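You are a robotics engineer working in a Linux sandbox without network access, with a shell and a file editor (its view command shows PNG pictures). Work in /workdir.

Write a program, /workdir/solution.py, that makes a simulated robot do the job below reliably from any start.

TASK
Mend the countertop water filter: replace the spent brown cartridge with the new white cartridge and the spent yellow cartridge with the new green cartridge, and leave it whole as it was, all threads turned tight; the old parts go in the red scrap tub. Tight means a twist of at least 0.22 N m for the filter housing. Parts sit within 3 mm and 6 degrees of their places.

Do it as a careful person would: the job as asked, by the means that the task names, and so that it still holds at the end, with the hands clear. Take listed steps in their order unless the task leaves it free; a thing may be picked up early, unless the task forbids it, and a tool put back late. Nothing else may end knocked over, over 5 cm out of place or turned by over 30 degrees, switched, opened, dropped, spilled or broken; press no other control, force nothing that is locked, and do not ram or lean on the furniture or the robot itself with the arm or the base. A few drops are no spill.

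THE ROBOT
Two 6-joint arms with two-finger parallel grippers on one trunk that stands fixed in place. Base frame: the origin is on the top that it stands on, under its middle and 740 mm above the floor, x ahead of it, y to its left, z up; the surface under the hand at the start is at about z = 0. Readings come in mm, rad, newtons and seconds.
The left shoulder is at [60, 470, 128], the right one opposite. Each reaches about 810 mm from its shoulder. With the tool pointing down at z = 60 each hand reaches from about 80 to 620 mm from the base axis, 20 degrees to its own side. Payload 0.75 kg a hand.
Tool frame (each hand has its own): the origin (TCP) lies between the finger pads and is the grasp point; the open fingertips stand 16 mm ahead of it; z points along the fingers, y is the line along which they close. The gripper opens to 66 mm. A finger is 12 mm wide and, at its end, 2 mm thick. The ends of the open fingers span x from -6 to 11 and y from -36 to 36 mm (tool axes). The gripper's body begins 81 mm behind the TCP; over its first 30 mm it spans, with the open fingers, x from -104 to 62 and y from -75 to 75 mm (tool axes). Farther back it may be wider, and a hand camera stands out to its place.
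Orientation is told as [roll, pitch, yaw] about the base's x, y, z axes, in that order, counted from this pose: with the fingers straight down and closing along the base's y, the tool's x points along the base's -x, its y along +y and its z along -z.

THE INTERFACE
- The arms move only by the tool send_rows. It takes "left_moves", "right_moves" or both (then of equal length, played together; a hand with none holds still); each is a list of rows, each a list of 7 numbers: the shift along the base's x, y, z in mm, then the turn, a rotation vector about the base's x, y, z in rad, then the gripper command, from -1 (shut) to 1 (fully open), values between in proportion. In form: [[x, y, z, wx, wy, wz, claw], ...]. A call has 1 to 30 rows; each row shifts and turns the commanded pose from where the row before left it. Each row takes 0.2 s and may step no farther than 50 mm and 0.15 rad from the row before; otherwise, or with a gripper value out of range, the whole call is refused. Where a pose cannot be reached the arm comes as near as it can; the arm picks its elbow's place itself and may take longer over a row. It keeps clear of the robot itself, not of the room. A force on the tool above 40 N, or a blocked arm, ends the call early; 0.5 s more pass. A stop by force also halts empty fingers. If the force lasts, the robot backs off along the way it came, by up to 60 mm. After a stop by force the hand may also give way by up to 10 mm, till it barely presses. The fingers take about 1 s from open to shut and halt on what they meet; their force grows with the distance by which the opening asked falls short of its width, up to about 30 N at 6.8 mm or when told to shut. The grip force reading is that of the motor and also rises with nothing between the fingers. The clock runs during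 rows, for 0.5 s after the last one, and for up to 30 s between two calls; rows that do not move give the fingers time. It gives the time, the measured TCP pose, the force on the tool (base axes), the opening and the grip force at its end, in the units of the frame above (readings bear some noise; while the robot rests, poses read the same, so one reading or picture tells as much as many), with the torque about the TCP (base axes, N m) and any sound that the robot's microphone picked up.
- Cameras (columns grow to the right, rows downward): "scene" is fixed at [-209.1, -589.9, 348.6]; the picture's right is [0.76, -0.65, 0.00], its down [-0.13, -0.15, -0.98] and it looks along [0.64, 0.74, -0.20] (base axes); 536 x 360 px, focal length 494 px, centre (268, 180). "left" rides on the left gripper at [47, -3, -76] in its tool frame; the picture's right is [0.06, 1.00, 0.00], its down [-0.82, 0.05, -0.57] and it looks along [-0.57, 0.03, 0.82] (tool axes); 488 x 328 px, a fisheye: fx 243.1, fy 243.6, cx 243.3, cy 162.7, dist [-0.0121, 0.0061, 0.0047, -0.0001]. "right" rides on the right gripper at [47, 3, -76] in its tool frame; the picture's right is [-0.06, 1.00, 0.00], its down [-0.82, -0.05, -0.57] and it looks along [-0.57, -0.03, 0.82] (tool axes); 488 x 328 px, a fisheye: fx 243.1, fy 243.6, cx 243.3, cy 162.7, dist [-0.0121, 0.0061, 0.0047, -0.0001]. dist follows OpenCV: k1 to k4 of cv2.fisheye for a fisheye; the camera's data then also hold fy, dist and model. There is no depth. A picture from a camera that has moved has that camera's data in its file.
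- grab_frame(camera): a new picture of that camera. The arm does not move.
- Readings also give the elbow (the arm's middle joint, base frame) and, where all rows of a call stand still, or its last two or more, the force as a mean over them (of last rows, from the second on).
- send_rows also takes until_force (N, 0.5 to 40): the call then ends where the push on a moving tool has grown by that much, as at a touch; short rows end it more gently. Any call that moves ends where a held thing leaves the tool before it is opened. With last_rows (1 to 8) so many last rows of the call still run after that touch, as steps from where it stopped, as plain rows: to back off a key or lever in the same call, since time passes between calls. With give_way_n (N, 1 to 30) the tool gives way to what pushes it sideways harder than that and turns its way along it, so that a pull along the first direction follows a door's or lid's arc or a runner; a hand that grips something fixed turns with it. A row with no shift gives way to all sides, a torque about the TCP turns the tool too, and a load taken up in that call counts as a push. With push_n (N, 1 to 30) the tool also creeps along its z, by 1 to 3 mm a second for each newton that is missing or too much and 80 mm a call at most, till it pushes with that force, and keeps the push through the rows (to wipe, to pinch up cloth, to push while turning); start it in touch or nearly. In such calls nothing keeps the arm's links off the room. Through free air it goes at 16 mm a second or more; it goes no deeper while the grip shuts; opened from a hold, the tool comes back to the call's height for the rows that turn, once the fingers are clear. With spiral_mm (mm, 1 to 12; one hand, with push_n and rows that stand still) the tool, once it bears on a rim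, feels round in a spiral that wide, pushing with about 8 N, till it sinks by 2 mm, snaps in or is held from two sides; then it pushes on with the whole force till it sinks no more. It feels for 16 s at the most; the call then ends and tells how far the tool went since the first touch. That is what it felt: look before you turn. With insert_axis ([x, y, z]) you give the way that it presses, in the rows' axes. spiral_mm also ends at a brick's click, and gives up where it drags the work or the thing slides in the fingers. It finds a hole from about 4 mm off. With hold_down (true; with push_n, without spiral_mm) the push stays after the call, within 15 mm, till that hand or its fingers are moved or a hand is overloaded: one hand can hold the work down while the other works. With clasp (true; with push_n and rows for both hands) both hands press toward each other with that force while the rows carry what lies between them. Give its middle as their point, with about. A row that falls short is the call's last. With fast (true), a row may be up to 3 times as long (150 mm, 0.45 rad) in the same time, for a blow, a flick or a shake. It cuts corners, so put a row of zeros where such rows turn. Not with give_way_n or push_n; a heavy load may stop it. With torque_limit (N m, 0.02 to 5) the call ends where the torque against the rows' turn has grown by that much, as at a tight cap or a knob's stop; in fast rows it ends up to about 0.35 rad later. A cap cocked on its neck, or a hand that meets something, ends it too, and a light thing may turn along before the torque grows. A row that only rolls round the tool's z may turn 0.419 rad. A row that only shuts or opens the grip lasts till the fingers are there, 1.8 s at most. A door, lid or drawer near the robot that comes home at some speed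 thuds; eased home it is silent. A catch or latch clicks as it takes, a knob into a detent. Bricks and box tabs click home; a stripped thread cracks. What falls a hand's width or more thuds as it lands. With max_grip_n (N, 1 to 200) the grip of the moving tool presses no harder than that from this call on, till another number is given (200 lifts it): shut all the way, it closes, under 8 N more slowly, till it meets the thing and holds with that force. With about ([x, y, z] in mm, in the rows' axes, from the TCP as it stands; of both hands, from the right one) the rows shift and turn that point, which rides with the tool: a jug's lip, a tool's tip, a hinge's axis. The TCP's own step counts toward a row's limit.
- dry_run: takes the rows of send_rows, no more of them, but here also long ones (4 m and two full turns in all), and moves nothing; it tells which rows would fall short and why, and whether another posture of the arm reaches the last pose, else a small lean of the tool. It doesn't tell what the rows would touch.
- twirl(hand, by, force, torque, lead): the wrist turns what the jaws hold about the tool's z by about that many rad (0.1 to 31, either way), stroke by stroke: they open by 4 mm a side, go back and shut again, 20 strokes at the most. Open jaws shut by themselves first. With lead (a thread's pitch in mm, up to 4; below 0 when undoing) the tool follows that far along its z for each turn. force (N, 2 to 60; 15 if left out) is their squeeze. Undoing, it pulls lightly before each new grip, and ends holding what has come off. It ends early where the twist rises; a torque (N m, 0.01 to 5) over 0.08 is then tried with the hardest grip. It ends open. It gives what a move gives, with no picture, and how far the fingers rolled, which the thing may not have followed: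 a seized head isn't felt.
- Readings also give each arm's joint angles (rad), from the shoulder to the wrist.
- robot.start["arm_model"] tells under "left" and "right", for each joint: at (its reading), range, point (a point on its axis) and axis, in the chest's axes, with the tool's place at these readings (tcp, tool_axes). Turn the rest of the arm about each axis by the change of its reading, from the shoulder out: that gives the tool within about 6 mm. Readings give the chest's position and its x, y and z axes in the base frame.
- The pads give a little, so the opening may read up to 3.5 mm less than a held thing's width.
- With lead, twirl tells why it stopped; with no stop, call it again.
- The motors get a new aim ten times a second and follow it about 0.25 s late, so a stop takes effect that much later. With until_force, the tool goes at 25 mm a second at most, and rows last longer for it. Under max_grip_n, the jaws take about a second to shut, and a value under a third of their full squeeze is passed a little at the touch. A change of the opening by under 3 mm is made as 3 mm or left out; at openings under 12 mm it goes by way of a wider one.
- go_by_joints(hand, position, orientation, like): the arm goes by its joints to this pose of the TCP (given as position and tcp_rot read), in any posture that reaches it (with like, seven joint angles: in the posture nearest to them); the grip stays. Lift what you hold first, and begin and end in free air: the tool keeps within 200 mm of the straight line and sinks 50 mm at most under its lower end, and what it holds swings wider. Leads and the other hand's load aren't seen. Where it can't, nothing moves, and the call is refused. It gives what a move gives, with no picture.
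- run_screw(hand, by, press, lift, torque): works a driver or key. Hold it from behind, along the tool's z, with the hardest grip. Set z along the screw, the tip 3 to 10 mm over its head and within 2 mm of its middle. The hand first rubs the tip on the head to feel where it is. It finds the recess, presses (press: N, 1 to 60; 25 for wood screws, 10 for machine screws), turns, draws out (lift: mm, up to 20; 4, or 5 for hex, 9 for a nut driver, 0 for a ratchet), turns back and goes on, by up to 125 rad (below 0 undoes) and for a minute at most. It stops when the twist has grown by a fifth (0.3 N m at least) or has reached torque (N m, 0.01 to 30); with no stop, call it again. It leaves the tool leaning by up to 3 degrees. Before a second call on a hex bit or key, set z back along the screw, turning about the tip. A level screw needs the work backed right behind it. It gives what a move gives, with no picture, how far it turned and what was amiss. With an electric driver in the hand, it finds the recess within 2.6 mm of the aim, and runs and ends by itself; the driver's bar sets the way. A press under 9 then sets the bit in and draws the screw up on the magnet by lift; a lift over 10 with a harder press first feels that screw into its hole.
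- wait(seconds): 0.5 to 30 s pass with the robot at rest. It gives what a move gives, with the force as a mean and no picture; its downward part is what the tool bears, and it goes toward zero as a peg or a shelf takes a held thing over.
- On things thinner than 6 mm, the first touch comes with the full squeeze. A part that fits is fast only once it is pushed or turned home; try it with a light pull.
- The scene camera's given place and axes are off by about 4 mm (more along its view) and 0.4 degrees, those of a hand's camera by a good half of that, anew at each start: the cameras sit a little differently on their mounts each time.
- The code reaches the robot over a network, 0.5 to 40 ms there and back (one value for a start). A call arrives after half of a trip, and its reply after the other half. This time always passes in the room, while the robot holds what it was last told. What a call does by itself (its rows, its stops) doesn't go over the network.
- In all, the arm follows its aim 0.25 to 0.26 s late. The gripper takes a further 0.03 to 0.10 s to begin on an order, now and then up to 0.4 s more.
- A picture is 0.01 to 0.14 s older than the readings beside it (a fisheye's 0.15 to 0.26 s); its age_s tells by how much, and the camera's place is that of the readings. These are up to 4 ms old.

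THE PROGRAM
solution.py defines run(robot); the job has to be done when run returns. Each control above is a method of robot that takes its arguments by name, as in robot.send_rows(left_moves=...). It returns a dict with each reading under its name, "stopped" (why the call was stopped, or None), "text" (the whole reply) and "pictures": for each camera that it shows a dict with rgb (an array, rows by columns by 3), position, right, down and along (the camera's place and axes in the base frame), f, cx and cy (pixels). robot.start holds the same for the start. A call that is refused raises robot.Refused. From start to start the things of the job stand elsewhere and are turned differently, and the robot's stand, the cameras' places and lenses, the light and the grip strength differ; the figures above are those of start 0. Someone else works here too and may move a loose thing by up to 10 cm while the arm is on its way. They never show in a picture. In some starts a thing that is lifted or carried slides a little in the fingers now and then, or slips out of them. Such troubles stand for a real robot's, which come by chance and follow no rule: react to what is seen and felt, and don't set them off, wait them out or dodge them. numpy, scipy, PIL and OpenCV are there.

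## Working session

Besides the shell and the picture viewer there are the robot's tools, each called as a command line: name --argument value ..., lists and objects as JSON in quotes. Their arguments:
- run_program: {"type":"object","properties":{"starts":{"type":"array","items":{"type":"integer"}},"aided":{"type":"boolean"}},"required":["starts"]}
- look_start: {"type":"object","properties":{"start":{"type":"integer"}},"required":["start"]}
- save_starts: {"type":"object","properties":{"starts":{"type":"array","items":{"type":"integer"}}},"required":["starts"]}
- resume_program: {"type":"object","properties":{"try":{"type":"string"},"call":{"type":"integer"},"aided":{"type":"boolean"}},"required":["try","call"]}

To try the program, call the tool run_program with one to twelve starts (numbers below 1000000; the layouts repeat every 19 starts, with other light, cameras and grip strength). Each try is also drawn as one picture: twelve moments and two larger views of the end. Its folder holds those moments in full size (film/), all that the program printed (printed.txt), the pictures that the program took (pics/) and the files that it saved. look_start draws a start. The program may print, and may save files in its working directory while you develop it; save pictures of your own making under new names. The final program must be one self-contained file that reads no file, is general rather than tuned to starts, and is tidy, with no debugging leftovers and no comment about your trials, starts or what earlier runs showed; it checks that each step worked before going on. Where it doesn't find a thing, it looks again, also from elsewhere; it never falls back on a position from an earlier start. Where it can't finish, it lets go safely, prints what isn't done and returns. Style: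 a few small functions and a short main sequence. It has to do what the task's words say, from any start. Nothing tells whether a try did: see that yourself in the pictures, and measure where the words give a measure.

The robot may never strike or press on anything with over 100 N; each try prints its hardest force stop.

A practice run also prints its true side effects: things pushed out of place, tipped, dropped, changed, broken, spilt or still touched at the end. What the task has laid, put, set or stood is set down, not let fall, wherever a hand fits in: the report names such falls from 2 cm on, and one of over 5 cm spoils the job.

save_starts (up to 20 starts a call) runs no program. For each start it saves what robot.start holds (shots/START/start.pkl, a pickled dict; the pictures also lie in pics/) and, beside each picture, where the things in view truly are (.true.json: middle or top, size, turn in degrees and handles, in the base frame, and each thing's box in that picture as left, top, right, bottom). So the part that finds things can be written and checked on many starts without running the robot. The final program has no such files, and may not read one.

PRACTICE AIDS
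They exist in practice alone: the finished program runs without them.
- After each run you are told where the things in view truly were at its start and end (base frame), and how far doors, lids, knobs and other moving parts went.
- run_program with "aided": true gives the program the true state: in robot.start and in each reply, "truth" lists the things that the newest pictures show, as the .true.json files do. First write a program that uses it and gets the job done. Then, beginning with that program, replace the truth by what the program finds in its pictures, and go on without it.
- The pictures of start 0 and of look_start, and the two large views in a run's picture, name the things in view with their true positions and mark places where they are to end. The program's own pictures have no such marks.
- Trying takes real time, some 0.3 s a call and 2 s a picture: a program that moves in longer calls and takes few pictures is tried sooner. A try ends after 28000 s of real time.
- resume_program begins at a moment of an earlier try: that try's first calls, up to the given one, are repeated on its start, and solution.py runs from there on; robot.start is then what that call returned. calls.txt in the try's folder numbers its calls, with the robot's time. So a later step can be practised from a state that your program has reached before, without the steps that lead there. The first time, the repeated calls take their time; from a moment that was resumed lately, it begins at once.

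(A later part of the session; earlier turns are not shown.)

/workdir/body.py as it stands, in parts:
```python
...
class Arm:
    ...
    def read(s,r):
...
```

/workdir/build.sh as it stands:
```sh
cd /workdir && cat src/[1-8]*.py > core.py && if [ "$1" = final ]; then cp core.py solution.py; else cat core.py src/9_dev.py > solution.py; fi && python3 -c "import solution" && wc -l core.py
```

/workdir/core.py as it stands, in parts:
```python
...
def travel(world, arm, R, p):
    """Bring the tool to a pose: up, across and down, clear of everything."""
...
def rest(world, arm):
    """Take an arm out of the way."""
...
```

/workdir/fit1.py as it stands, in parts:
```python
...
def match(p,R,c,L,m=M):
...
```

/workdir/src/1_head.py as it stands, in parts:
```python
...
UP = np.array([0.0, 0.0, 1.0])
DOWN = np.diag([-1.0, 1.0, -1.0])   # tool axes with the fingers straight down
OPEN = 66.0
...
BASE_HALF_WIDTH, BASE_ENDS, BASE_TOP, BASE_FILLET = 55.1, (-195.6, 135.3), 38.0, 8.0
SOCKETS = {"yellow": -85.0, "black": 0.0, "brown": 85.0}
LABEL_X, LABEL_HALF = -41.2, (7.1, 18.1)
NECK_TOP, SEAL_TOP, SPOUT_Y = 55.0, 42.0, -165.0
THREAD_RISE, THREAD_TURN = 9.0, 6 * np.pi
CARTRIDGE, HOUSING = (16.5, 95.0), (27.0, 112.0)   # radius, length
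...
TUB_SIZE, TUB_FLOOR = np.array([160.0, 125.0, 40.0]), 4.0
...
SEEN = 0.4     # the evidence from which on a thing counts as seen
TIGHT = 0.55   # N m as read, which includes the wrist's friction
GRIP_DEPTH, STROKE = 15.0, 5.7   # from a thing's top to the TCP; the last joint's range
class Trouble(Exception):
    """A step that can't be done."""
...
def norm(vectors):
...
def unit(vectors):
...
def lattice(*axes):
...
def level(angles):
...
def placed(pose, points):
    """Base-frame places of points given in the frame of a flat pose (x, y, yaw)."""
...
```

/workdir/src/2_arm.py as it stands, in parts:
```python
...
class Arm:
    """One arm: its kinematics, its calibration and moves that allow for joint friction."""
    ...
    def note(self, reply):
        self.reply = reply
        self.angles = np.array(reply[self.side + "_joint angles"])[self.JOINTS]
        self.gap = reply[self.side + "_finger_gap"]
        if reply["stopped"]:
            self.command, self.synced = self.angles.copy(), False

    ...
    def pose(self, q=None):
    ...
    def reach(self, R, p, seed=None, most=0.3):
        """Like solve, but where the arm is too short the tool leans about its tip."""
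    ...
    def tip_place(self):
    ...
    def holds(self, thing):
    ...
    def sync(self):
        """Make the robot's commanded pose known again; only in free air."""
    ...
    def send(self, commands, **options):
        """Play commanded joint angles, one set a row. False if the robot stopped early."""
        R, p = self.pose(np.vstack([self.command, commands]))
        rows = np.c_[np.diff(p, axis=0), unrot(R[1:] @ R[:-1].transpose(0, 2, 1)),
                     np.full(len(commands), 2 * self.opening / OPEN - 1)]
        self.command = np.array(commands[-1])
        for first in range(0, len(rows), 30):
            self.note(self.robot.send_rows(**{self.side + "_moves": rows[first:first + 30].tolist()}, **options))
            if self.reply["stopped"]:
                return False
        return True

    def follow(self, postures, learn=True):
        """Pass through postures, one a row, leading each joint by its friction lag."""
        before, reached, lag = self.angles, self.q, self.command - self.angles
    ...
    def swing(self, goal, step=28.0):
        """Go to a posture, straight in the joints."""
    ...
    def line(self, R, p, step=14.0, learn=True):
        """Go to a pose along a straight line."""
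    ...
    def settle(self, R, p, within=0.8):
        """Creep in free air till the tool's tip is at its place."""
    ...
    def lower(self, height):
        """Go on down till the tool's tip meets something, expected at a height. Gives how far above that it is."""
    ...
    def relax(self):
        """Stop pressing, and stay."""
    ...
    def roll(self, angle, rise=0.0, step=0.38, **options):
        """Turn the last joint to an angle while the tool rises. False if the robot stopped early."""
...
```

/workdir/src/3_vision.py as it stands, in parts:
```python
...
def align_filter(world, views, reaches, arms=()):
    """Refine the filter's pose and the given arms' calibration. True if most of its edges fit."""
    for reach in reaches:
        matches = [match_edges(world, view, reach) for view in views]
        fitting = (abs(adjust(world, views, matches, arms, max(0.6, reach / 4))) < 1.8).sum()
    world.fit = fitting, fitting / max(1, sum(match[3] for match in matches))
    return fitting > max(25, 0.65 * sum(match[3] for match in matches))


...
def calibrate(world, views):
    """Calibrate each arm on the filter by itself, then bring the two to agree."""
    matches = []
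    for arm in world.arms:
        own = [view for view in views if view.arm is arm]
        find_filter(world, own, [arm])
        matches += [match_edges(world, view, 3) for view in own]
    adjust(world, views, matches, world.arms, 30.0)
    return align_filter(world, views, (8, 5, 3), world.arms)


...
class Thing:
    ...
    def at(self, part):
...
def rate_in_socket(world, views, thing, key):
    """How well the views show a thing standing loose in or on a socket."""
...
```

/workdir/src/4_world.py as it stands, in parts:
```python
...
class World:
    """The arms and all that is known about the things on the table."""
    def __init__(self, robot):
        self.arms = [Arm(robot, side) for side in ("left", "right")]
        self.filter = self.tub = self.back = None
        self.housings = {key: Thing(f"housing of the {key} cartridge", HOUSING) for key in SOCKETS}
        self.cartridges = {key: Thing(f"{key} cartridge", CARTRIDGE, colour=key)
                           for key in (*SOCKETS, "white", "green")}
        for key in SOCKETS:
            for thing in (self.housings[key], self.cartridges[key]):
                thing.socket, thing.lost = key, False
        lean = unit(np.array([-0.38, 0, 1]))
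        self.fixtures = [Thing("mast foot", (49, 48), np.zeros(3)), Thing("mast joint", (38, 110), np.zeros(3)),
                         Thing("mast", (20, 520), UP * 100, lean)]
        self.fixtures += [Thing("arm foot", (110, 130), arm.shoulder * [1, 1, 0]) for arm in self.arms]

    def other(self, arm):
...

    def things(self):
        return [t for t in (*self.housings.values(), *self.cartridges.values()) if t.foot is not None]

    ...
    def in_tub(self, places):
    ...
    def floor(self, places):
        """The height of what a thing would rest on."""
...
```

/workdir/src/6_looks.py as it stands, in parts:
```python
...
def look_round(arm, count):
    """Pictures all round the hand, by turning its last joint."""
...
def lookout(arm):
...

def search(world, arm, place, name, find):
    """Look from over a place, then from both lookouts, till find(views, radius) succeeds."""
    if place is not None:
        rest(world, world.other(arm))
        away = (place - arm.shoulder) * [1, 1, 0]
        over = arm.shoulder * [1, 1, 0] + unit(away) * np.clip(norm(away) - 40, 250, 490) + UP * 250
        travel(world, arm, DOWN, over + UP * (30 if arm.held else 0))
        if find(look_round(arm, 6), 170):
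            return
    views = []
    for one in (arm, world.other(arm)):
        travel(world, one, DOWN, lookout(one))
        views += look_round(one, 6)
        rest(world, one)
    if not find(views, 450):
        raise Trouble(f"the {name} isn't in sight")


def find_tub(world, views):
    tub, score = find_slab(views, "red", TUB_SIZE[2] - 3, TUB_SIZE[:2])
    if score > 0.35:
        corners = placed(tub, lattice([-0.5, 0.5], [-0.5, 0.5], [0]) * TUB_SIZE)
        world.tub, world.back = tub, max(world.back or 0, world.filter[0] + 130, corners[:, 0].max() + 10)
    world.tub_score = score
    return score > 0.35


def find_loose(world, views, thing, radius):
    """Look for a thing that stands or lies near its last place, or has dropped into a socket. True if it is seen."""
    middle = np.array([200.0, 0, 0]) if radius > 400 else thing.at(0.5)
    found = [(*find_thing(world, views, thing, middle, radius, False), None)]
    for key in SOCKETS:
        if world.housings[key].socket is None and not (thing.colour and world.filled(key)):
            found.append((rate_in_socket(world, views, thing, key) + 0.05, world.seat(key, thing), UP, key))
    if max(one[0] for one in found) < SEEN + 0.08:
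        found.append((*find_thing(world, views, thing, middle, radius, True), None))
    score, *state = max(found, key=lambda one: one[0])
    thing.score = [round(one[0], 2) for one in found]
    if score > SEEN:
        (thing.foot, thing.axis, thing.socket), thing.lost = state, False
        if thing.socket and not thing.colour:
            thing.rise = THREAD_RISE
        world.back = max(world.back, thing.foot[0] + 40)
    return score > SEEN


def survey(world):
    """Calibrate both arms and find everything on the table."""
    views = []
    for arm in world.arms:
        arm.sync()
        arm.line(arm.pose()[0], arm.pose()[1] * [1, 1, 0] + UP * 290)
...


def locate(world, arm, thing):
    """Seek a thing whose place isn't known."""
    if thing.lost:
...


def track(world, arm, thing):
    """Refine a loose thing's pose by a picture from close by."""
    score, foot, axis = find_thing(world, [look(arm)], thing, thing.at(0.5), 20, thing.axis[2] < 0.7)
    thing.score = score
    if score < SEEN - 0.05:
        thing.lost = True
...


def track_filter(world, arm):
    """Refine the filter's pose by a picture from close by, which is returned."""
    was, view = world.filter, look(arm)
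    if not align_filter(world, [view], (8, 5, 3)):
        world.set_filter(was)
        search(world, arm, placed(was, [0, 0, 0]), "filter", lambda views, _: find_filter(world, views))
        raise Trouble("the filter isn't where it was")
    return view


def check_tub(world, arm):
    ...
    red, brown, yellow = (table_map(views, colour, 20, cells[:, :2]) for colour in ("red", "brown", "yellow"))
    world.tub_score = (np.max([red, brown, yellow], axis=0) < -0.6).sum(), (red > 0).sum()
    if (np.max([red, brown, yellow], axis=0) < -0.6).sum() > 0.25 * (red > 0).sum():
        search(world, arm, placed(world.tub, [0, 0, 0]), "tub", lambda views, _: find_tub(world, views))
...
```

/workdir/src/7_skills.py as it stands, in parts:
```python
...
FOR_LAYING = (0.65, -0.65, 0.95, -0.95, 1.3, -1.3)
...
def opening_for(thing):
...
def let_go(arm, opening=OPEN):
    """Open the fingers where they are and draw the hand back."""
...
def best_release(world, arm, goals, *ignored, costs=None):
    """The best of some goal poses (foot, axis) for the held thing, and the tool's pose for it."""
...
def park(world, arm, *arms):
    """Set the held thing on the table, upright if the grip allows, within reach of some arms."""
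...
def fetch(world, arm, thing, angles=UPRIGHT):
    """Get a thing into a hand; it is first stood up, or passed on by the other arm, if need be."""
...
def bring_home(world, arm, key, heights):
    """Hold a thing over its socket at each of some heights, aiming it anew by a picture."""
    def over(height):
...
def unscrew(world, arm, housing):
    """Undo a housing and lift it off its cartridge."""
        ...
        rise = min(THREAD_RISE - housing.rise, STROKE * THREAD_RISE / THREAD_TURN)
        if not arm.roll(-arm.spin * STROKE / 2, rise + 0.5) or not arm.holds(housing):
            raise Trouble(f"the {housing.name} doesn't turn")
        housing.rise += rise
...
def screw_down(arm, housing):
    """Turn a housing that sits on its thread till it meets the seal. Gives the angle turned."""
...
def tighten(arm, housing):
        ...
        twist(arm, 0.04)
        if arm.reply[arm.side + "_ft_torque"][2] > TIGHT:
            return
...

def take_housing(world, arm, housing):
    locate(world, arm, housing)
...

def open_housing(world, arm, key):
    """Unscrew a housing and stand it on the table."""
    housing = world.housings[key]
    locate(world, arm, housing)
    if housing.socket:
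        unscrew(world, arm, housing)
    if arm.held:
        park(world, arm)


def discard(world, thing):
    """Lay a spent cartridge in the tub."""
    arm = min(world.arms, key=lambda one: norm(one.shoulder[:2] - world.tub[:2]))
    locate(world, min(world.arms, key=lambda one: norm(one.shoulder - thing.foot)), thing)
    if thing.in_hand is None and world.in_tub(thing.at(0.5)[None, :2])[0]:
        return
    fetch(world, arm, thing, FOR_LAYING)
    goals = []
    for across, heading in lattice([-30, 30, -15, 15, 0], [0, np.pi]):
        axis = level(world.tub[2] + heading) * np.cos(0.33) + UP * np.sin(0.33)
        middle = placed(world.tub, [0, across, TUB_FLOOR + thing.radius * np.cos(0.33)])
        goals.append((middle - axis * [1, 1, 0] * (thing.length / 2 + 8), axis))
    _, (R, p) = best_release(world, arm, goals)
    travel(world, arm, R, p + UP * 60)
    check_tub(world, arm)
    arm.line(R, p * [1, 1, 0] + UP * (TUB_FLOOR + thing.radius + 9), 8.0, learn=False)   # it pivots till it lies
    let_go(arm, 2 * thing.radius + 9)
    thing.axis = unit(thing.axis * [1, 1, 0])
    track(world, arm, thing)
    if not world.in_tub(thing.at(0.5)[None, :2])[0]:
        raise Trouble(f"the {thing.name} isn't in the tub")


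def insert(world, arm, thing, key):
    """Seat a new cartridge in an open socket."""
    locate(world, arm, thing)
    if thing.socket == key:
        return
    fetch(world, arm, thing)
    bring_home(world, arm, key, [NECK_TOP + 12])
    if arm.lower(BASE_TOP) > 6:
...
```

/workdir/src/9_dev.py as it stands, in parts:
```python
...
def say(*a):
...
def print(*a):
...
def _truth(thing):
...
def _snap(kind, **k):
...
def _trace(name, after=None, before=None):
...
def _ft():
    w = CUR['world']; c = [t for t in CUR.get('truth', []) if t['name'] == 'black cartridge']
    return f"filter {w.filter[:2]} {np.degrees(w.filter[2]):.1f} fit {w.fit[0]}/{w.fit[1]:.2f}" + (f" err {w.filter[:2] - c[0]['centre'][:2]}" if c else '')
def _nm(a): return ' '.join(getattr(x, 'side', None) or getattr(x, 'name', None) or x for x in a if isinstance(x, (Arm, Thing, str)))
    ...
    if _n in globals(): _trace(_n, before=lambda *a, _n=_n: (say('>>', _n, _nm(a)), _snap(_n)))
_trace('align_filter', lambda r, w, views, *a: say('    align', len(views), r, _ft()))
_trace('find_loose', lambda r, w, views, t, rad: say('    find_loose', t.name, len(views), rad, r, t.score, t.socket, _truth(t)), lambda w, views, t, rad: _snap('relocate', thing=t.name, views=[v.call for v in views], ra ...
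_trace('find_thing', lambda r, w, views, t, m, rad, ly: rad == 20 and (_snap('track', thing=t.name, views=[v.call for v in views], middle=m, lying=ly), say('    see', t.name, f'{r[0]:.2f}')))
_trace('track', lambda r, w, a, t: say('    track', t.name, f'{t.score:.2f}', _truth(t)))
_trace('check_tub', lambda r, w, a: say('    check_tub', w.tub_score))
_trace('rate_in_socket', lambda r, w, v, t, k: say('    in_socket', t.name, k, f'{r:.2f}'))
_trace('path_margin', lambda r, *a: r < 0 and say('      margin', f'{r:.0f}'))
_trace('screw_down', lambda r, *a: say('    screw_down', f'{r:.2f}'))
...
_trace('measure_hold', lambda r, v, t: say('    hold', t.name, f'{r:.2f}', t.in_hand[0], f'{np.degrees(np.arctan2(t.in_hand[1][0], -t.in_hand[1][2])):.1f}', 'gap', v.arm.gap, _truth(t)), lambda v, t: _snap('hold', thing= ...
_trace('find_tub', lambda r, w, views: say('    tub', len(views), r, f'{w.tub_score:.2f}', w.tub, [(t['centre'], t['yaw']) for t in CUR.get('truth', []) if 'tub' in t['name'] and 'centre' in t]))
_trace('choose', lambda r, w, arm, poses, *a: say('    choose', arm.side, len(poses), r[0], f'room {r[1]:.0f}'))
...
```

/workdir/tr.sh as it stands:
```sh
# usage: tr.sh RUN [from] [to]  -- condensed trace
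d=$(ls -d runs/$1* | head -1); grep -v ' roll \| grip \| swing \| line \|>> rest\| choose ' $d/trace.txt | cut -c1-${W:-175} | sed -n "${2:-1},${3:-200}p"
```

```bash
cd /workdir && W=200 sh tr.sh 013_start16 1 260 | grep -v margin
```

```text
[0 t=0] >> survey 
[42 t=36]     align 6 True filter [202.3 -17.1] 2.1 fit 408/0.99 err [2.3 2.9]
[42 t=36]     align 6 True filter [216.8 -14.4] 2.3 fit 650/0.93 err [16.8  5.6]
[42 t=36]     align 6 True filter [201.4 -23.2] 5.1 fit 495/0.94 err [ 1.4 -3.2]
[42 t=36]     align 6 True filter [183.6 -20. ] 5.8 fit 911/0.94 err [-16.4   0. ]
[42 t=36]     align 12 True filter [204.4 -19.5] 0.5 fit 1561/0.93 err [4.4 0.5]
[42 t=36]     tub 12 True 0.66 [254.  286.   -1.4] [([254.0, 285.0, 20.0], -80.0)]
[58 t=72]     align 16 True filter [205.5 -17. ] 0.5 fit 2206/0.93 err [5.5 3. ]
[73 t=100]     align 20 True filter [208.2 -17.3] 0.1 fit 2720/0.92 err [8.2 2.7]
[73 t=100]     tub 12 True 0.67 [262.  290.   -1.4] [([254.0, 285.0, 20.0], -80.0)]
[73 t=100]     find_loose white cartridge 12 450 True [np.float64(0.6)] None est [-13.7 190.8  47.5] tilt 0.0 err [ 6.3  1.8 -0.5] truetilt 0
[73 t=100]     find_loose green cartridge 12 450 True [np.float64(0.83)] None est [312.8  68.   47.5] tilt 0.0 err [ 7.8  3.  -0.5] truetilt 0
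[73 t=100] >> open_housing left brown
[73 t=100] >> unscrew left housing of the brown cartridge
[77 t=114]     align 1 True filter [208.6 -17.3] 0.2 fit 171/0.82 err [8.6 2.7]
[78 t=115]        settle l 0 p [207.3  67.7 178.6] tip z 178.6 miss [-1.  -0.1  1.6] 0.2 F [2.4, -5.5, 2.5] T [0.1, 0.11, -0.11] j6 -0.05 gap 66.0 
[82 t=119]        settle l 3 p [207.6  67.3 137.8] tip z 137.8 miss [-0.7 -0.4 -1.2] 0.1 F [0.0, 1.1, 2.6] T [0.05, 0.12, -0.08] j6 -0.05 gap 66.0 
[100 t=161]     hold housing of the brown cartridge 0.73 [ 1.3 -0.7 94.8] -0.6 gap 53.0 est [208.2  67.3 192.4] tilt 1.0 err [ 8.2  2.3 -0.6] truetilt 2
[100 t=161] >> park left
[105 t=173]     hold housing of the brown cartridge 0.68 [ 1.8 -0.5 95. ] -1.0 gap 53.0 est [105.8 203.1  97.4] tilt 0.7 err [ 6.8  2.1 -0.6] truetilt 1
[109 t=178]        lower l 3 p [107.1 204.4  94.2] tip z -0.8  F [0.4, 4.9, 20.2] T [0.46, -0.05, -0.09] j6 1.45 gap 53.0 -0.7976356607573791
[109 t=178] >> let_go left
[114 t=183]     see housing of the brown cartridge 0.65
[114 t=183]     track housing of the brown cartridge 0.65 est [105.3 205.   56. ] tilt 0.0 err [6.3 2.  0. ] truetilt 0
[114 t=183] >> discard brown cartridge
[114 t=183] >> pick left brown cartridge
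[120 t=193]     align 1 True filter [208.3 -17.2] 0.1 fit 73/0.74 err [8.3 2.8]
[121 t=195]        settle l 0 p [201.8  90.3 147.5] tip z 147.5 miss [-0.4  0.3 -0.7] 0.3 F [-2.9, 6.5, -0.8] T [0.09, 0.13, 0.04] j6 -0.23 gap 53.0 
[122 t=196]        settle l 0 p [208.8  67.4 118.7] tip z 118.7 miss [ 0.6 -0.4  0.7] 0.2 F [-2.9, 8.3, 0.3] T [0.14, 0.07, -0.02] j6 -0.25 gap 53.0 
[126 t=200]     hold brown cartridge 0.74 [49.2 -0.2 64.3] -37.0 gap 30.3 est [207.6  68.7 120. ] tilt 0.4 err [8.6 0.7 1. ] truetilt 1
[131 t=210]     hold brown cartridge 0.74 [49.  -0.2 63.7] -37.2 gap 30.3 est [263.  294.8  94.8] tilt 70.5 err [8.  1.8 0.8] truetilt 70
[131 t=210]     check_tub (np.int64(0), np.int64(26))
[132 t=213] >> let_go left
[137 t=218]     see brown cartridge 0.66
[137 t=218]     track brown cartridge 0.66 est [259.7 296.5  20.5] tilt 90.0 err [ 6.7  2.5 -0.5] truetilt 90
[137 t=218] >> insert left white cartridge brown
[137 t=218] >> pick left white cartridge
[143 t=230]     see white cartridge 0.75
[143 t=230]     track white cartridge 0.75 est [-12.1 191.2  47.5] tilt 0.0 err [ 7.9  2.2 -0.5] truetilt 0
[144 t=231]        settle l 0 p [-11.8 190.8 117.5] tip z 117.5 miss [ 0.2 -0.5 -0.5] 0.2 F [-0.9, 0.5, 3.5] T [0.11, -0.08, -0.06] j6 1.86 gap 53.4 
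[146 t=234]        settle l 1 p [-11.6 190.7  80. ] tip z 80.0 miss [ 0.5 -0.5 -0. ] 0.3 F [-1.4, -0.9, 4.1] T [0.06, -0.07, -0.02] j6 1.86 gap 53.4 
[150 t=238]     hold white cartridge 0.62 [ 0.3  0.4 79.6] 0.0 gap 30.4 est [-12.  192.2  88.6] tilt 0.2 err [8.  2.2 0.6] truetilt 0
[153 t=242]     hold white cartridge 0.76 [ 0.   0.1 78.9] 0.2 gap 30.4 est [207.6  66.4 114.1] tilt 0.1 err [7.6 2.4 0.1] truetilt 0
[153 t=242]     align 1 True filter [207.9 -17.5] 0.0 fit 136/0.94 err [7.9 2.5]
[157 t=246]        settle l 4 p [208.1  66.5 145.4] tip z 66.5 miss [ 0.1 -0.6 -0.1] 0.2 F [-1.6, 2.1, -0.7] T [0.11, -0.01, -0.07] j6 1.24 gap 30.4 
[164 t=254]        lower l 6 p [208.9  67.7 117.8] tip z 38.9  F [-0.4, -3.6, 12.5] T [0.37, -0.03, 0.07] j6 1.24 gap 30.4 0.8678326924716799
[164 t=254] >> let_go left
[169 t=259]     align 1 True filter [208.5 -16.7] 0.1 fit 154/0.88 err [8.5 3.3]
[169 t=259]     in_socket white cartridge brown 0.73
[169 t=259] >> close_housing left brown
[169 t=259] >> pick left housing of the brown cartridge
[173 t=264]     see housing of the brown cartridge 0.65
[173 t=264]     track housing of the brown cartridge 0.65 est [105.3 205.9  56. ] tilt 0.0 err [6.3 2.9 0. ] truetilt 0
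[174 t=266]        settle l 0 p [105.9 205.4 136.9] tip z 136.9 miss [ 0.6 -0.5  1.9] 0.6 F [1.0, -0.3, 3.6] T [0.1, 0.06, -0.09] j6 1.44 gap 66.0 
[175 t=267]        settle l 0 p [105.3 206.3  96.8] tip z 96.8 miss [-0.   0.4 -0.2] 0.3 F [-1.0, 0.2, 3.3] T [0.09, 0.02, -0.05] j6 1.44 gap 66.0 
[179 t=271]     hold housing of the brown cartridge 0.68 [-0.1 -0.2 96.1] 0.1 gap 52.9 est [105.2 205.4  96.7] tilt 0.3 err [6.2 1.4 0.7] truetilt 0
[184 t=280]     hold housing of the brown cartridge 0.71 [ 0.5 -0.1 96.4] -0.1 gap 52.9 est [208.5  68.5 194.7] tilt 1.1 err [5.5 2.5 0.7] truetilt 1
[184 t=280]     align 1 True filter [208.6 -16.1] 0.1 fit 198/0.91 err [8.6 3.9]
[185 t=281]        settle l 1 p [207.8  68.3 235.5] tip z 139.2 miss [-0.7 -1.2  0.5] 0.3 F [4.8, -13.0, 3.8] T [0.1, 0.1, 0.01] j6 1.25 gap 52.9 
[188 t=285]     hold housing of the brown cartridge 0.85 [ 0.3 -0.2 95.7] -0.2 gap 52.9 est [208.8  69.  124.9] tilt 0.2 err [5.8 2.  0.9] truetilt 0
[188 t=285]     align 1 True filter [208.8 -17.1] 0.1 fit 136/0.92 err [8.8 2.9]
[193 t=290]        settle l 5 p [208.5  70.2 161.2] tip z 65.6 miss [-0.4  2.8 -3.3] 0.4 F [-1.7, 3.0, -0.4] T [-0.11, 0.05, -0.07] j6 1.25 gap 52.9 
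[196 t=293]        lower l 2 p [210.5  66.5 150.6] tip z 54.9  F [2.2, -5.5, 11.3] T [0.51, 0.17, -0.01] j6 1.25 gap 52.9 3.8887874328643335
[214 t=337]    ! send_rows stopped in row 17 (left hand): the torque grew by the amount asked; the commanded pose is now the measured one stopped in row 17 (left hand): the torque grew by the amount a
[214 t=337]     screw_down 19.01
[215 t=338]     tighten 0.021 0.29 52.4
[216 t=338]     tighten 0.026 0.51 52.4
[217 t=339]     tighten 0.036 0.76 52.4
[217 t=339] >> let_go left
[222 t=344]     align 1 True filter [208.1 -17.2] 0.0 fit 169/0.99 err [7.1 2.8]
[222 t=344] >> open_housing right yellow
[222 t=344] >> unscrew right housing of the yellow cartridge
[228 t=358]     align 1 True filter [208.5 -17.9] 0.0 fit 197/0.88 err [7.5 2.1]
[229 t=359]        settle r 0 p [ 209.1 -102.5  177.6] tip z 177.6 miss [0.6 0.4 0.6] 0.2 F [-0.5, 1.4, 3.1] T [-0.14, 0.1, 0.05] j6 1.12 gap 66.0 
[231 t=361]        settle r 1 p [ 208.8 -102.7  138.4] tip z 138.4 miss [ 0.3  0.2 -0.6] 0.2 F [0.8, 2.3, 3.9] T [-0.17, -0.01, 0.11] j6 1.12 gap 66.0 
[249 t=403]     hold housing of the yellow cartridge 0.74 [ 2.3 -0.1 94.2] -0.8 gap 53.0 est [ 210.3 -100.9  192.9] tilt 0.4 err [ 8.3  3.1 -2.1] truetilt 2
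[249 t=403] >> park right
[255 t=421]     hold housing of the yellow cartridge 0.68 [ 3.4 -1.5 95.2] -1.1 gap 53.0 est [  43.4 -146.    95.3] tilt 0.4 err [ 6.4  4.  -0.7] truetilt 2
[259 t=427]        lower r 3 p [  49.2 -142.6   93.9] tip z -1.4  F [1.2, -1.4, 18.7] T [-0.47, 0.24, 0.1] j6 1.56 gap 53.0 -1.437400434391492
[259 t=427] >> let_go right
[264 t=432]     see housing of the yellow cartridge 0.66
[264 t=432]     track housing of the yellow cartridge 0.66 est [  45.2 -142.1   56. ] tilt 0.0 err [4.2 4.9 0. ] truetilt 0
[264 t=432] >> discard yellow cartridge
[264 t=432] >> pick left yellow cartridge
[272 t=451]     align 1 True filter [210.6 -17.5] 0.1 fit 38/0.88 err [9.6 2.5]
[274 t=454]        settle l 1 p [187.6 -97.  150.8] tip z 150.8 miss [-0.9 -0.4  2.5] 0.6 F [1.1, 13.3, -0.7] T [0.15, -0.05, -0.02] j6 1.41 gap 53.0 
[276 t=456]        settle l 1 p [ 211.1 -102.   117.8] tip z 117.8 miss [ 0.3  0.5 -0.2] 0.5 F [-0.6, 7.1, 0.1] T [-0.04, 0.07, -0.05] j6 1.42 gap 53.0 
[280 t=460]     hold yellow cartridge 0.66 [47.6 -1.3 62.1] -37.6 gap 30.6 est [ 211.7 -102.7  120.1] tilt 1.2 err [10.7  1.3  1.1] truetilt 1
[285 t=475]     hold yellow cartridge 0.78 [47.7 -1.6 61. ] -37.6 gap 30.6 est [233.5 291.   96.8] tilt 70.0 err [7.5 1.  0.8] truetilt 70
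[285 t=475]     check_tub (np.int64(0), np.int64(22))
[286 t=478] >> let_go left
[291 t=483]     see yellow cartridge 0.82
[291 t=483]     track yellow cartridge 0.82 est [230.2 286.3  20.5] tilt 90.0 err [7.2 3.3 0.5] truetilt 90
[291 t=483] >> insert right green cartridge yellow
[291 t=483] >> pick left green cartridge
[296 t=490]     see green cartridge 0.82
[296 t=490]     track green cartridge 0.82 est [312.3  67.5  47.5] tilt 0.0 err [ 7.3  2.5 -0.5] truetilt 0
[297 t=491]        settle l 0 p [313.4  67.1 118.8] tip z 118.8 miss [ 1.1 -0.4  0.8] 0.2 F [1.2, -1.0, 4.2] T [0.16, -0.01, -0.11] j6 -0.53 gap 52.5 
[298 t=493]        settle l 0 p [312.9  67.6  79.8] tip z 79.8 miss [ 0.5  0.1 -0.2] 0.2 F [1.6, -1.1, 3.5] T [0.13, 0.01, -0.08] j6 -0.53 gap 52.5 
[302 t=497]     hold green cartridge 0.82 [ 0.4 -0.  79.8] -0.0 gap 30.8 est [309.8  69.5  81.7] tilt 1.2 err [ 7.8  2.5 -0.3] truetilt 1
[302 t=497] >> park left right
[307 t=510]     hold green cartridge 0.87 [ 0.3  0.1 79.9] -0.0 gap 30.8 est [ 94.  -52.6  90.9] tilt 1.1 err [ 9.   2.4 -0.1] truetilt 1
[311 t=516]        lower l 3 p [ 93.9 -48.8  79.3] tip z -0.7  F [-0.2, -7.1, 12.2] T [0.42, -0.16, 0.04] j6 0.49 gap 30.8 -0.6541229152110475
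[311 t=516] >> let_go left
[316 t=521]     see green cartridge 0.83
[316 t=521]     track green cartridge 0.83 est [ 93.5 -47.4  47.5] tilt 0.0 err [ 8.5  2.6 -0.5] truetilt 0
[316 t=521] >> pick right green cartridge
[324 t=541]     see green cartridge 0.85
[324 t=541]     track green cartridge 0.85 est [ 92.2 -46.   47.5] tilt 0.0 err [ 7.2  4.  -0.5] truetilt 0
[325 t=543]        settle r 0 p [ 91.8 -46.2 117.9] tip z 117.9 miss [-0.4 -0.2 -0.1] 0.1 F [-0.7, 4.3, 4.4] T [-0.11, -0.04, -0.1] j6 2.47 gap 53.0 
[326 t=544]        settle r 0 p [ 91.9 -46.   81.9] tip z 81.9 miss [-0.3  0.   1.9] 0.1 F [1.7, 2.5, 3.4] T [-0.1, 0.07, -0.02] j6 2.47 gap 53.0 
[330 t=548]     hold green cartridge 0.87 [-0.4  0.  81. ] 0.3 gap 30.8 est [ 91.9 -47.2  78.8] tilt 1.2 err [ 6.9  4.8 -1.2] truetilt 1
[335 t=557]     hold green cartridge 0.82 [ 0.1 -0.  80.7] 0.3 gap 30.8 est [ 211.3 -103.   114.8] tilt 0.1 err [ 8.3  3.  -1.2] truetilt 1
[335 t=557]     align 1 True filter [208.4 -17.9] 0.2 fit 149/0.96 err [7.4 2.1]
[337 t=559]        settle r 2 p [ 210.1 -102.4  147.7] tip z 67.0 miss [ 0.3  0.5 -0.3] 0.4 F [0.2, 0.5, 1.9] T [-0.06, -0.08, -0.06] j6 0.85 gap 30.8 
[344 t=567]        lower r 6 p [ 208.9 -102.4  118. ] tip z 37.2  F [1.3, 3.4, 14.2] T [-0.53, 0.22, 0.03] j6 0.84 gap 30.6 -0.7728186064515228
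[344 t=567] >> let_go right
[349 t=572]     align 1 True filter [209. -18.] 0.1 fit 169/0.97 err [8. 2.]
[349 t=572]     in_socket green cartridge yellow 0.79
[349 t=572] >> close_housing right yellow
[349 t=572] >> pick right housing of the yellow cartridge
[353 t=577]     see housing of the yellow cartridge 0.63
[353 t=577]     track housing of the yellow cartridge 0.63 est [  45.8 -142.9   56. ] tilt 0.0 err [4.8 4.1 0. ] truetilt 0
[354 t=579]        settle r 0 p [  45.2 -143.   136.9] tip z 136.9 miss [-0.6 -0.1  1.9] 0.4 F [1.7, 2.1, 4.8] T [-0.14, 0.02, 0.14] j6 1.54 gap 65.6 
[356 t=581]        settle r 1 p [  45.5 -143.1   94.9] tip z 94.9 miss [-0.3 -0.2 -2.1] 0.6 F [-0.1, -1.6, 2.5] T [0.02, 0.09, -0.06] j6 1.54 gap 65.6 
[360 t=586]     hold housing of the yellow cartridge 0.72 [ 1.8 -0.3 96.7] -0.8 gap 53.0 est [  47.  -144.3   93. ] tilt 0.7 err [ 5.   4.7 -1. ] truetilt 0
[365 t=594]     hold housing of the yellow cartridge 0.78 [ 0.9 -0.5 93.8] -0.6 gap 53.0 est [ 210.3 -102.2  203.1] tilt 0.2 err [8.3 2.8 0.1] truetilt 0
[365 t=594]     align 1 True filter [209.1 -17.6] -0.0 fit 170/0.87 err [8.1 2.4]
[365 t=594]        settle r 0 p [ 210.1 -101.6  240.9] tip z 147.1 miss [1.2 0.3 0. ] 0.2 F [3.4, 10.9, 3.7] T [-0.1, -0.03, -0.1] j6 1.11 gap 53.0 
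[368 t=598]     hold housing of the yellow cartridge 0.82 [ 2.1  0.  93.2] -1.0 gap 53.0 est [ 209.3 -103.2  123.9] tilt 0.3 err [ 6.3  2.8 -0.1] truetilt 1
[368 t=598]     align 1 True filter [208.3 -18.2] 0.1 fit 148/0.94 err [7.3 1.8]
[368 t=598]        settle r 0 p [ 209.9 -103.1  161.1] tip z 67.9 miss [ 0.7 -0.2  0. ] 0.3 F [0.7, 1.3, 3.1] T [-0.11, 0.14, 0.12] j6 1.11 gap 53.0 
[371 t=602]        lower r 2 p [ 207.4 -102.8  145.3] tip z 52.1  F [2.5, 5.5, 13.7] T [-0.68, 0.26, 0.11] j6 1.12 gap 52.9 1.0994950051145196
[389 t=651]    ! send_rows stopped in row 17 (right hand): the torque grew by the amount asked; the commanded pose is now the measured one stopped in row 17 (right hand): the torque grew by the amount
[389 t=651]     screw_down 19.02
[390 t=652]     tighten -0.002 0.31 52.4
[391 t=652]     tighten 0.023 0.87 52.4
[391 t=652] >> let_go right
[396 t=657]     align 1 True filter [209.5 -19.1] -0.1 fit 97/0.97 err [8.5 1.9]
[400 t=667] PRINT done
```

```bash
cd /workdir && python3 - <<'EOF'
import re
def sub(path, old, new, count=1):
    s=open(path).read()
    assert old in s, (path, old)
    open(path,'w').write(s.replace(old,new,count))
sub('src/1_head.py','NECK_TOP, SEAL_TOP, SPOUT_Y = 55.0, 42.0, -165.0','NECK_TOP, SEAL_TOP, SPOUT_Y = 58.0, 42.0, -165.0')
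sub('src/2_arm.py','''        self.command = np.array(commands[-1])
        for first in range(0, len(rows), 30):
            self.note(self.robot.send_rows(**{self.side + "_moves": rows[first:first + 30].tolist()}, **options))
            if self.reply["stopped"]:
                return False
        return True
''','''        for first in range(0, len(rows), 30):
            reply = self.robot.send_rows(**{self.side + "_moves": rows[first:first + 30].tolist()}, **options)
            self.command = np.array(commands[:first + 30][-1])
            self.note(reply)
            if reply["stopped"]:
                return False
        return True
''')
sub('src/2_arm.py','''        self.gap = reply[self.side + "_finger_gap"]
''','''        self.gap, self.torque = reply[self.side + "_finger_gap"], reply[self.side + "_ft_torque"][2]
''')
sub('src/3_vision.py','''    world.fit = fitting, fitting / max(1, sum(match[3] for match in matches))
''','')
sub('src/6_looks.py','''    world.tub_score = score
''','')
sub('src/6_looks.py','''    thing.score = [round(one[0], 2) for one in found]
''','')
sub('src/6_looks.py','''    thing.score = score
''','')
sub('src/6_looks.py','''    world.tub_score = (np.max([red, brown, yellow], axis=0) < -0.6).sum(), (red > 0).sum()
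''','')
s=open('src/6_looks.py').read()
a=s.index('def survey(world):'); b=s.index('def track(world')
s=s[:a]+'''def overview(world):
    """Look round from both lookouts, further places if need be, till the filter and the tub are found."""
    for offset in ([0, 0, 0], [80, 0, 0], [-60, 0, 40]):
        views = []
        for arm in world.arms:
            arm.calibration[:] = 0
            arm.sync()
            arm.line(arm.pose()[0], arm.pose()[1] * [1, 1, 0] + UP * 290)
            arm.swing(arm.reach(DOWN, lookout(arm) + offset))
        for arm in world.arms:
            views += look_round(arm, 6)
        if calibrate(world, views) and find_tub(world, views):
            return views
    raise Trouble("the filter and the tub aren't both in sight")


def survey(world):
    """Calibrate both arms and find everything on the table."""
    views, close = overview(world), []
    for arm, key in zip(world.arms[::-1], ("yellow", "brown")):
        rest(world, world.other(arm))
        travel(world, arm, DOWN, placed(world.filter, [-10, SOCKETS[key], 235]))
        close += look_round(arm, 4)
        align_filter(world, views + close, (12, 8, 5, 3), world.arms)
    find_tub(world, views)
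    for key in ("white", "green"):
        find_loose(world, views, world.cartridges[key], 450)


def locate(world):
    """Seek all things whose places aren't known."""
    for thing in (*world.housings.values(), *world.cartridges.values()):
        if thing.lost:
            search(world, None if thing.foot is None else thing.at(0.5), thing.name,
                   lambda views, radius: find_loose(world, views, thing, radius))


'''+s[b:]
s=s.replace('''def search(world, arm, place, name, find):
    """Look from over a place, then from both lookouts, till find(views, radius) succeeds."""
    if place is not None:
        rest(world, world.other(arm))
''','''def search(world, place, name, find):
    """Look from over a place, then from both lookouts, till find(views, radius) succeeds."""
    if place is not None:
        arm = world.nearest(place)
        rest(world, world.other(arm))
''').replace('''    for one in (arm, world.other(arm)):
        travel(world, one, DOWN, lookout(one))
        views += look_round(one, 6)
        rest(world, one)
''','''    for arm in world.arms:
        rest(world, world.other(arm))
        travel(world, arm, DOWN, lookout(arm))
        views += look_round(arm, 6)
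''').replace('search(world, arm, placed(','search(world, placed(')
open('src/6_looks.py','w').write(s)
sub('src/4_world.py','''    def things(self):''','''    def nearest(self, place):
        return min(self.arms, key=lambda arm: norm(arm.shoulder[:2] - place[:2]))

    def things(self):''')
sub('src/4_world.py','''        self.arms = [Arm(robot, side) for side in ("left", "right")]
''','''        self.arms = [Arm(robot, side) for side in ("left", "right")]
        self.mishaps = Trouble, robot.Refused
''')
p='src/7_skills.py'
sub(p,'''        locate(world, arm, thing)
        ways =''','''        ways =''')
sub(p,'''    track_filter(world, arm)
    arm.settle(*over(arm.tip_place[2]), 0.5)
    arm.line(*over(NECK_TOP), 5.0, learn=False)
''','''    track_filter(world, arm)
    arm.settle(*over(arm.tip_place[2]), 0.5)
    arm.line(*over(NECK_TOP - 4), 5.0, learn=False)
''')
sub(p,'''        if not arm.roll(-arm.spin * STROKE / 2, rise + 0.5) or not arm.holds(housing):
''','') if False else None
s=open(p).read()
print([l for l in s.split('\n') if 'rise + 0.5' in l])
s=s.replace(''' or not arm.holds(housing):
            raise Trouble(f"the {housing.name} doesn't turn")''',''' or abs(arm.torque) > 0.4:
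            raise Trouble(f"the {housing.name} doesn't turn freely")''')
s=s.replace('if arm.reply[arm.side + "_ft_torque"][2] > TIGHT:','if arm.torque > TIGHT:')
a=s.index('def take_housing'); 
s=s[:a]+'''def open_housing(world, arm, key):
    """Unscrew a housing and stand it on the table."""
    if world.housings[key].socket:
        unscrew(world, arm, world.housings[key])
    if arm.held:
        park(world, arm)


def lies_in_tub(world, thing):
    return thing.in_hand is None and world.in_tub(thing.at(0.5)[None, :2])[0]


def discard(world, thing):
    """Lay a spent cartridge in the tub, to one side, so that the other has room."""
    if lies_in_tub(world, thing):
        return
    arm, goals, tilt = world.nearest(world.tub), [], 0.33
    fetch(world, arm, thing, FOR_LAYING)
    places = lattice([-26, -18, -9, 0, 9, 18, 26], [0, np.pi])
    for across, heading in places:
        axis = level(world.tub[2] + heading) * np.cos(tilt) + UP * np.sin(tilt)
        middle = placed(world.tub, [0, across, TUB_FLOOR + thing.radius * np.cos(tilt)])
        goals.append((middle - axis * [1, 1, 0] * (thing.length / 2 + 8), axis))
    _, (R, p) = best_release(world, arm, goals, costs=0.8 * abs(abs(places[:, 0]) - 18))
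    travel(world, arm, R, p + UP * 60)
    check_tub(world, arm)
    arm.line(R, p * [1, 1, 0] + UP * (TUB_FLOOR + thing.radius + 9), 8.0, learn=False)   # it pivots till it lies
    let_go(arm, 2 * thing.radius + 9)
    thing.axis = unit(thing.axis * [1, 1, 0])
    track(world, arm, thing)
    if not lies_in_tub(world, thing):
        raise Trouble(f"the {thing.name} isn't in the tub")


def insert(world, arm, thing, key):
    """Seat a new cartridge in an open socket."""
    if thing.socket == key:
        return
    fetch(world, arm, thing)
    bring_home(world, arm, key, [NECK_TOP + 26, NECK_TOP + 7])
    if arm.lower(BASE_TOP) > 6:
        raise Trouble(f"the {thing.name} doesn't go into its socket")
    let_go(arm, opening_for(thing))
    thing.socket = key
    if rate_in_socket(world, [track_filter(world, arm)], thing, key) < SEEN - 0.1:
        thing.lost, thing.socket = True, None
        raise Trouble(f"the {thing.name} isn't seen in its socket")


def close_housing(world, arm, key):
    """Put a housing over its cartridge and screw it tight."""
    housing = world.housings[key]
    if housing.socket:
        unscrew(world, arm, housing)
    fetch(world, arm, housing)
    bring_home(world, arm, key, [BASE_TOP + CARTRIDGE[1] + 12, NECK_TOP + 9])
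    if arm.lower(SEAL_TOP + THREAD_RISE) > 10:
        raise Trouble(f"the {housing.name} doesn't go down to its thread")
    arm.relax()
    arm.held = housing.in_hand = None
    housing.socket, housing.rise = key, THREAD_RISE / 2
    if screw_down(arm, housing) < THREAD_TURN - 3:
        raise Trouble(f"the {housing.name} jams on its thread")
    tighten(arm, housing)
    housing.rise = 0.0
    let_go(arm)
    track_filter(world, arm)


def recover(world):
    """After a mishap, bring each hand into free air and note what it has lost."""
    for arm in world.arms:
        thing = arm.held
        if thing and arm.holds(thing):
            R, p = arm.pose()
            clear = 40 if world.floor(arm.tip_place[None, :2])[0] < BASE_TOP else BASE_TOP + CARTRIDGE[1] + 10
            arm.line(R, p + UP * max(0, clear - arm.tip_place[2]), 10.0)
        elif thing or arm.pose()[1][2] < 175:
            if thing:
                thing.lost = True
            let_go(arm, opening_for(thing) if thing else max(arm.opening, min(OPEN, arm.gap + 20)))


def attempt(world, step, *arguments):
    """Do a step, starting it anew after each mishap. True if it got done."""
    for count in range(8):
        try:
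            if count:
                recover(world)
            if world.tub is not None and step is not survey:
                locate(world)
            step(world, *arguments)
            return True
        except world.mishaps as mishap:
            print("Mishap:", mishap)
    return False


def clear_hands(world):
    """Set down what is still held and take both arms away."""
    for arm in world.arms:
        if arm.held:
            park(world, arm)
    for arm in world.arms:
        rest(world, arm)


def run(robot):
    world = World(robot)
    steps = [("find the things", survey)]
    for arm, spent, new in zip(world.arms, ("brown", "yellow"), ("white", "green")):
        steps += [(f"take the housing off the {spent} cartridge", open_housing, arm, spent),
                  (f"lay the {spent} cartridge in the tub", discard, world.cartridges[spent]),
                  (f"seat the {new} cartridge", insert, arm, world.cartridges[new], spent),
                  (f"screw the housing tight over the {new} cartridge", close_housing, arm, spent)]
    while steps and attempt(world, *steps[0][1:]):
        steps.pop(0)
    if world.tub is not None and not attempt(world, clear_hands):
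        steps.append(("take the hands clear",))
    print("Not done: " + "; ".join(step[0] for step in steps) if steps else "The filter is mended.")
'''
open(p,'w').write(s)
EOF
grep -n "arm.roll(" src/7_skills.py
```

```text
['        if not arm.roll(-arm.spin * STROKE / 2, rise + 0.5) or not arm.holds(housing):']
160:    arm.roll(-way * arm.spin * STROKE / 2)
167:    arm.roll(arm.command[5] + arm.spin * angle, -angle * THREAD_RISE / THREAD_TURN, **options)
177:        if not arm.roll(-arm.spin * STROKE / 2, rise + 0.5) or abs(arm.torque) > 0.4:
```

```bash
cd /workdir && python3 - <<'EOF'
p='src/9_dev.py'
s=open(p).read()
s=s.replace("fit {w.fit[0]}/{w.fit[1]:.2f}\"","fit {CUR['fit'][0]}/{CUR['fit'][1]:.2f}\"")
s=s.replace("_trace('align_filter',","_trace('adjust', lambda r, w, views, matches, *a: CUR.update(fit=((abs(r) < 1.8).sum(), (abs(r) < 1.8).sum() / max(1, sum(m[3] for m in matches)))))\n_trace('align_filter',",1)
s=s.replace("r, t.score, t.socket, _truth(t))","r, t.socket, _truth(t))")
s=s.replace("""_trace('find_thing', lambda r, w, views, t, m, rad, ly: rad == 20 and (_snap('track', thing=t.name, views=[v.call for v in views], middle=m, lying=ly), say('    see', t.name, f'{r[0]:.2f}')))""",
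"""_trace('find_thing', lambda r, w, views, t, m, rad, ly: (rad == 20 and _snap('track', thing=t.name, views=[v.call for v in views], middle=m, lying=ly), say('    see', t.name, f'{r[0]:.2f}', 'lying' if ly else 'standing', rad, r[1])))""")
s=s.replace("say('    track', t.name, f'{t.score:.2f}', _truth(t))","say('    track', t.name, _truth(t))")
s=s.replace("_trace('check_tub', lambda r, w, a: say('    check_tub', w.tub_score))\n","_trace('find_slab', lambda r, v, c, *a: say('    slab', c, f'{r[1]:.2f}'))\n")
s=s.replace("r, f'{w.tub_score:.2f}', w.tub,","r, w.tub,")
s=s.replace("_trace('path_margin', lambda r, *a: r < 0 and say('      margin', f'{r:.0f}'))","_trace('path_margin', lambda r, *a: CUR.update(margin=max(r, CUR.get('margin', -99))))\n_trace('travel', lambda r, *a: CUR['margin'] < 0 and say('    margin', f\"{CUR['margin']:.0f}\"), lambda *a: CUR.update(margin=-99))")
open(p,'w').write(s)
EOF
cat > sm.py <<'EOF'
import sys,glob,re
for d in sorted(sum((glob.glob(f'runs/{p}*') for p in sys.argv[1:]),[])):
    try: L=open(d+'/trace.txt').read().split('\n')
    except FileNotFoundError: print(d,'no trace'); continue
    def vals(pat): return [float(m.group(1)) for l in L for m in [re.search(pat,l)] if m]
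    see=vals(r' see .* (\d\.\d\d) \w+ 20 '); hold=vals(r' hold .*cartridge (\d\.\d\d) \['); fit=vals(r'align 1 .* fit \d+/(\S+)'); n=vals(r'align 1 .* fit (\d+)/')
    sock=vals(r'in_socket .* (\S+)$'); sd=vals(r'screw_down (\S+)'); mg=vals(r' margin (\S+)')
    tq=[l.split()[-2] for l,nx in zip(L,L[1:]) if ' tighten ' in l and '>> let_go' in nx]
    print(d[5:], 'see %.2f hold %.2f fit %.2f/%d sock %s'%(min(see,default=9),min(hold,default=9),min(fit,default=9),min(n,default=0),sock[:6]),'turn',sd,'tq',tq,'margin',mg)
    for l in L:
        if ('PRINT' in l and 'mended' not in l) or 'Traceback' in l or ('   !' in l and 'torque grew' not in l): print('    ',l[:170])
EOF
sh build.sh
```

```text
1360 core.py
```

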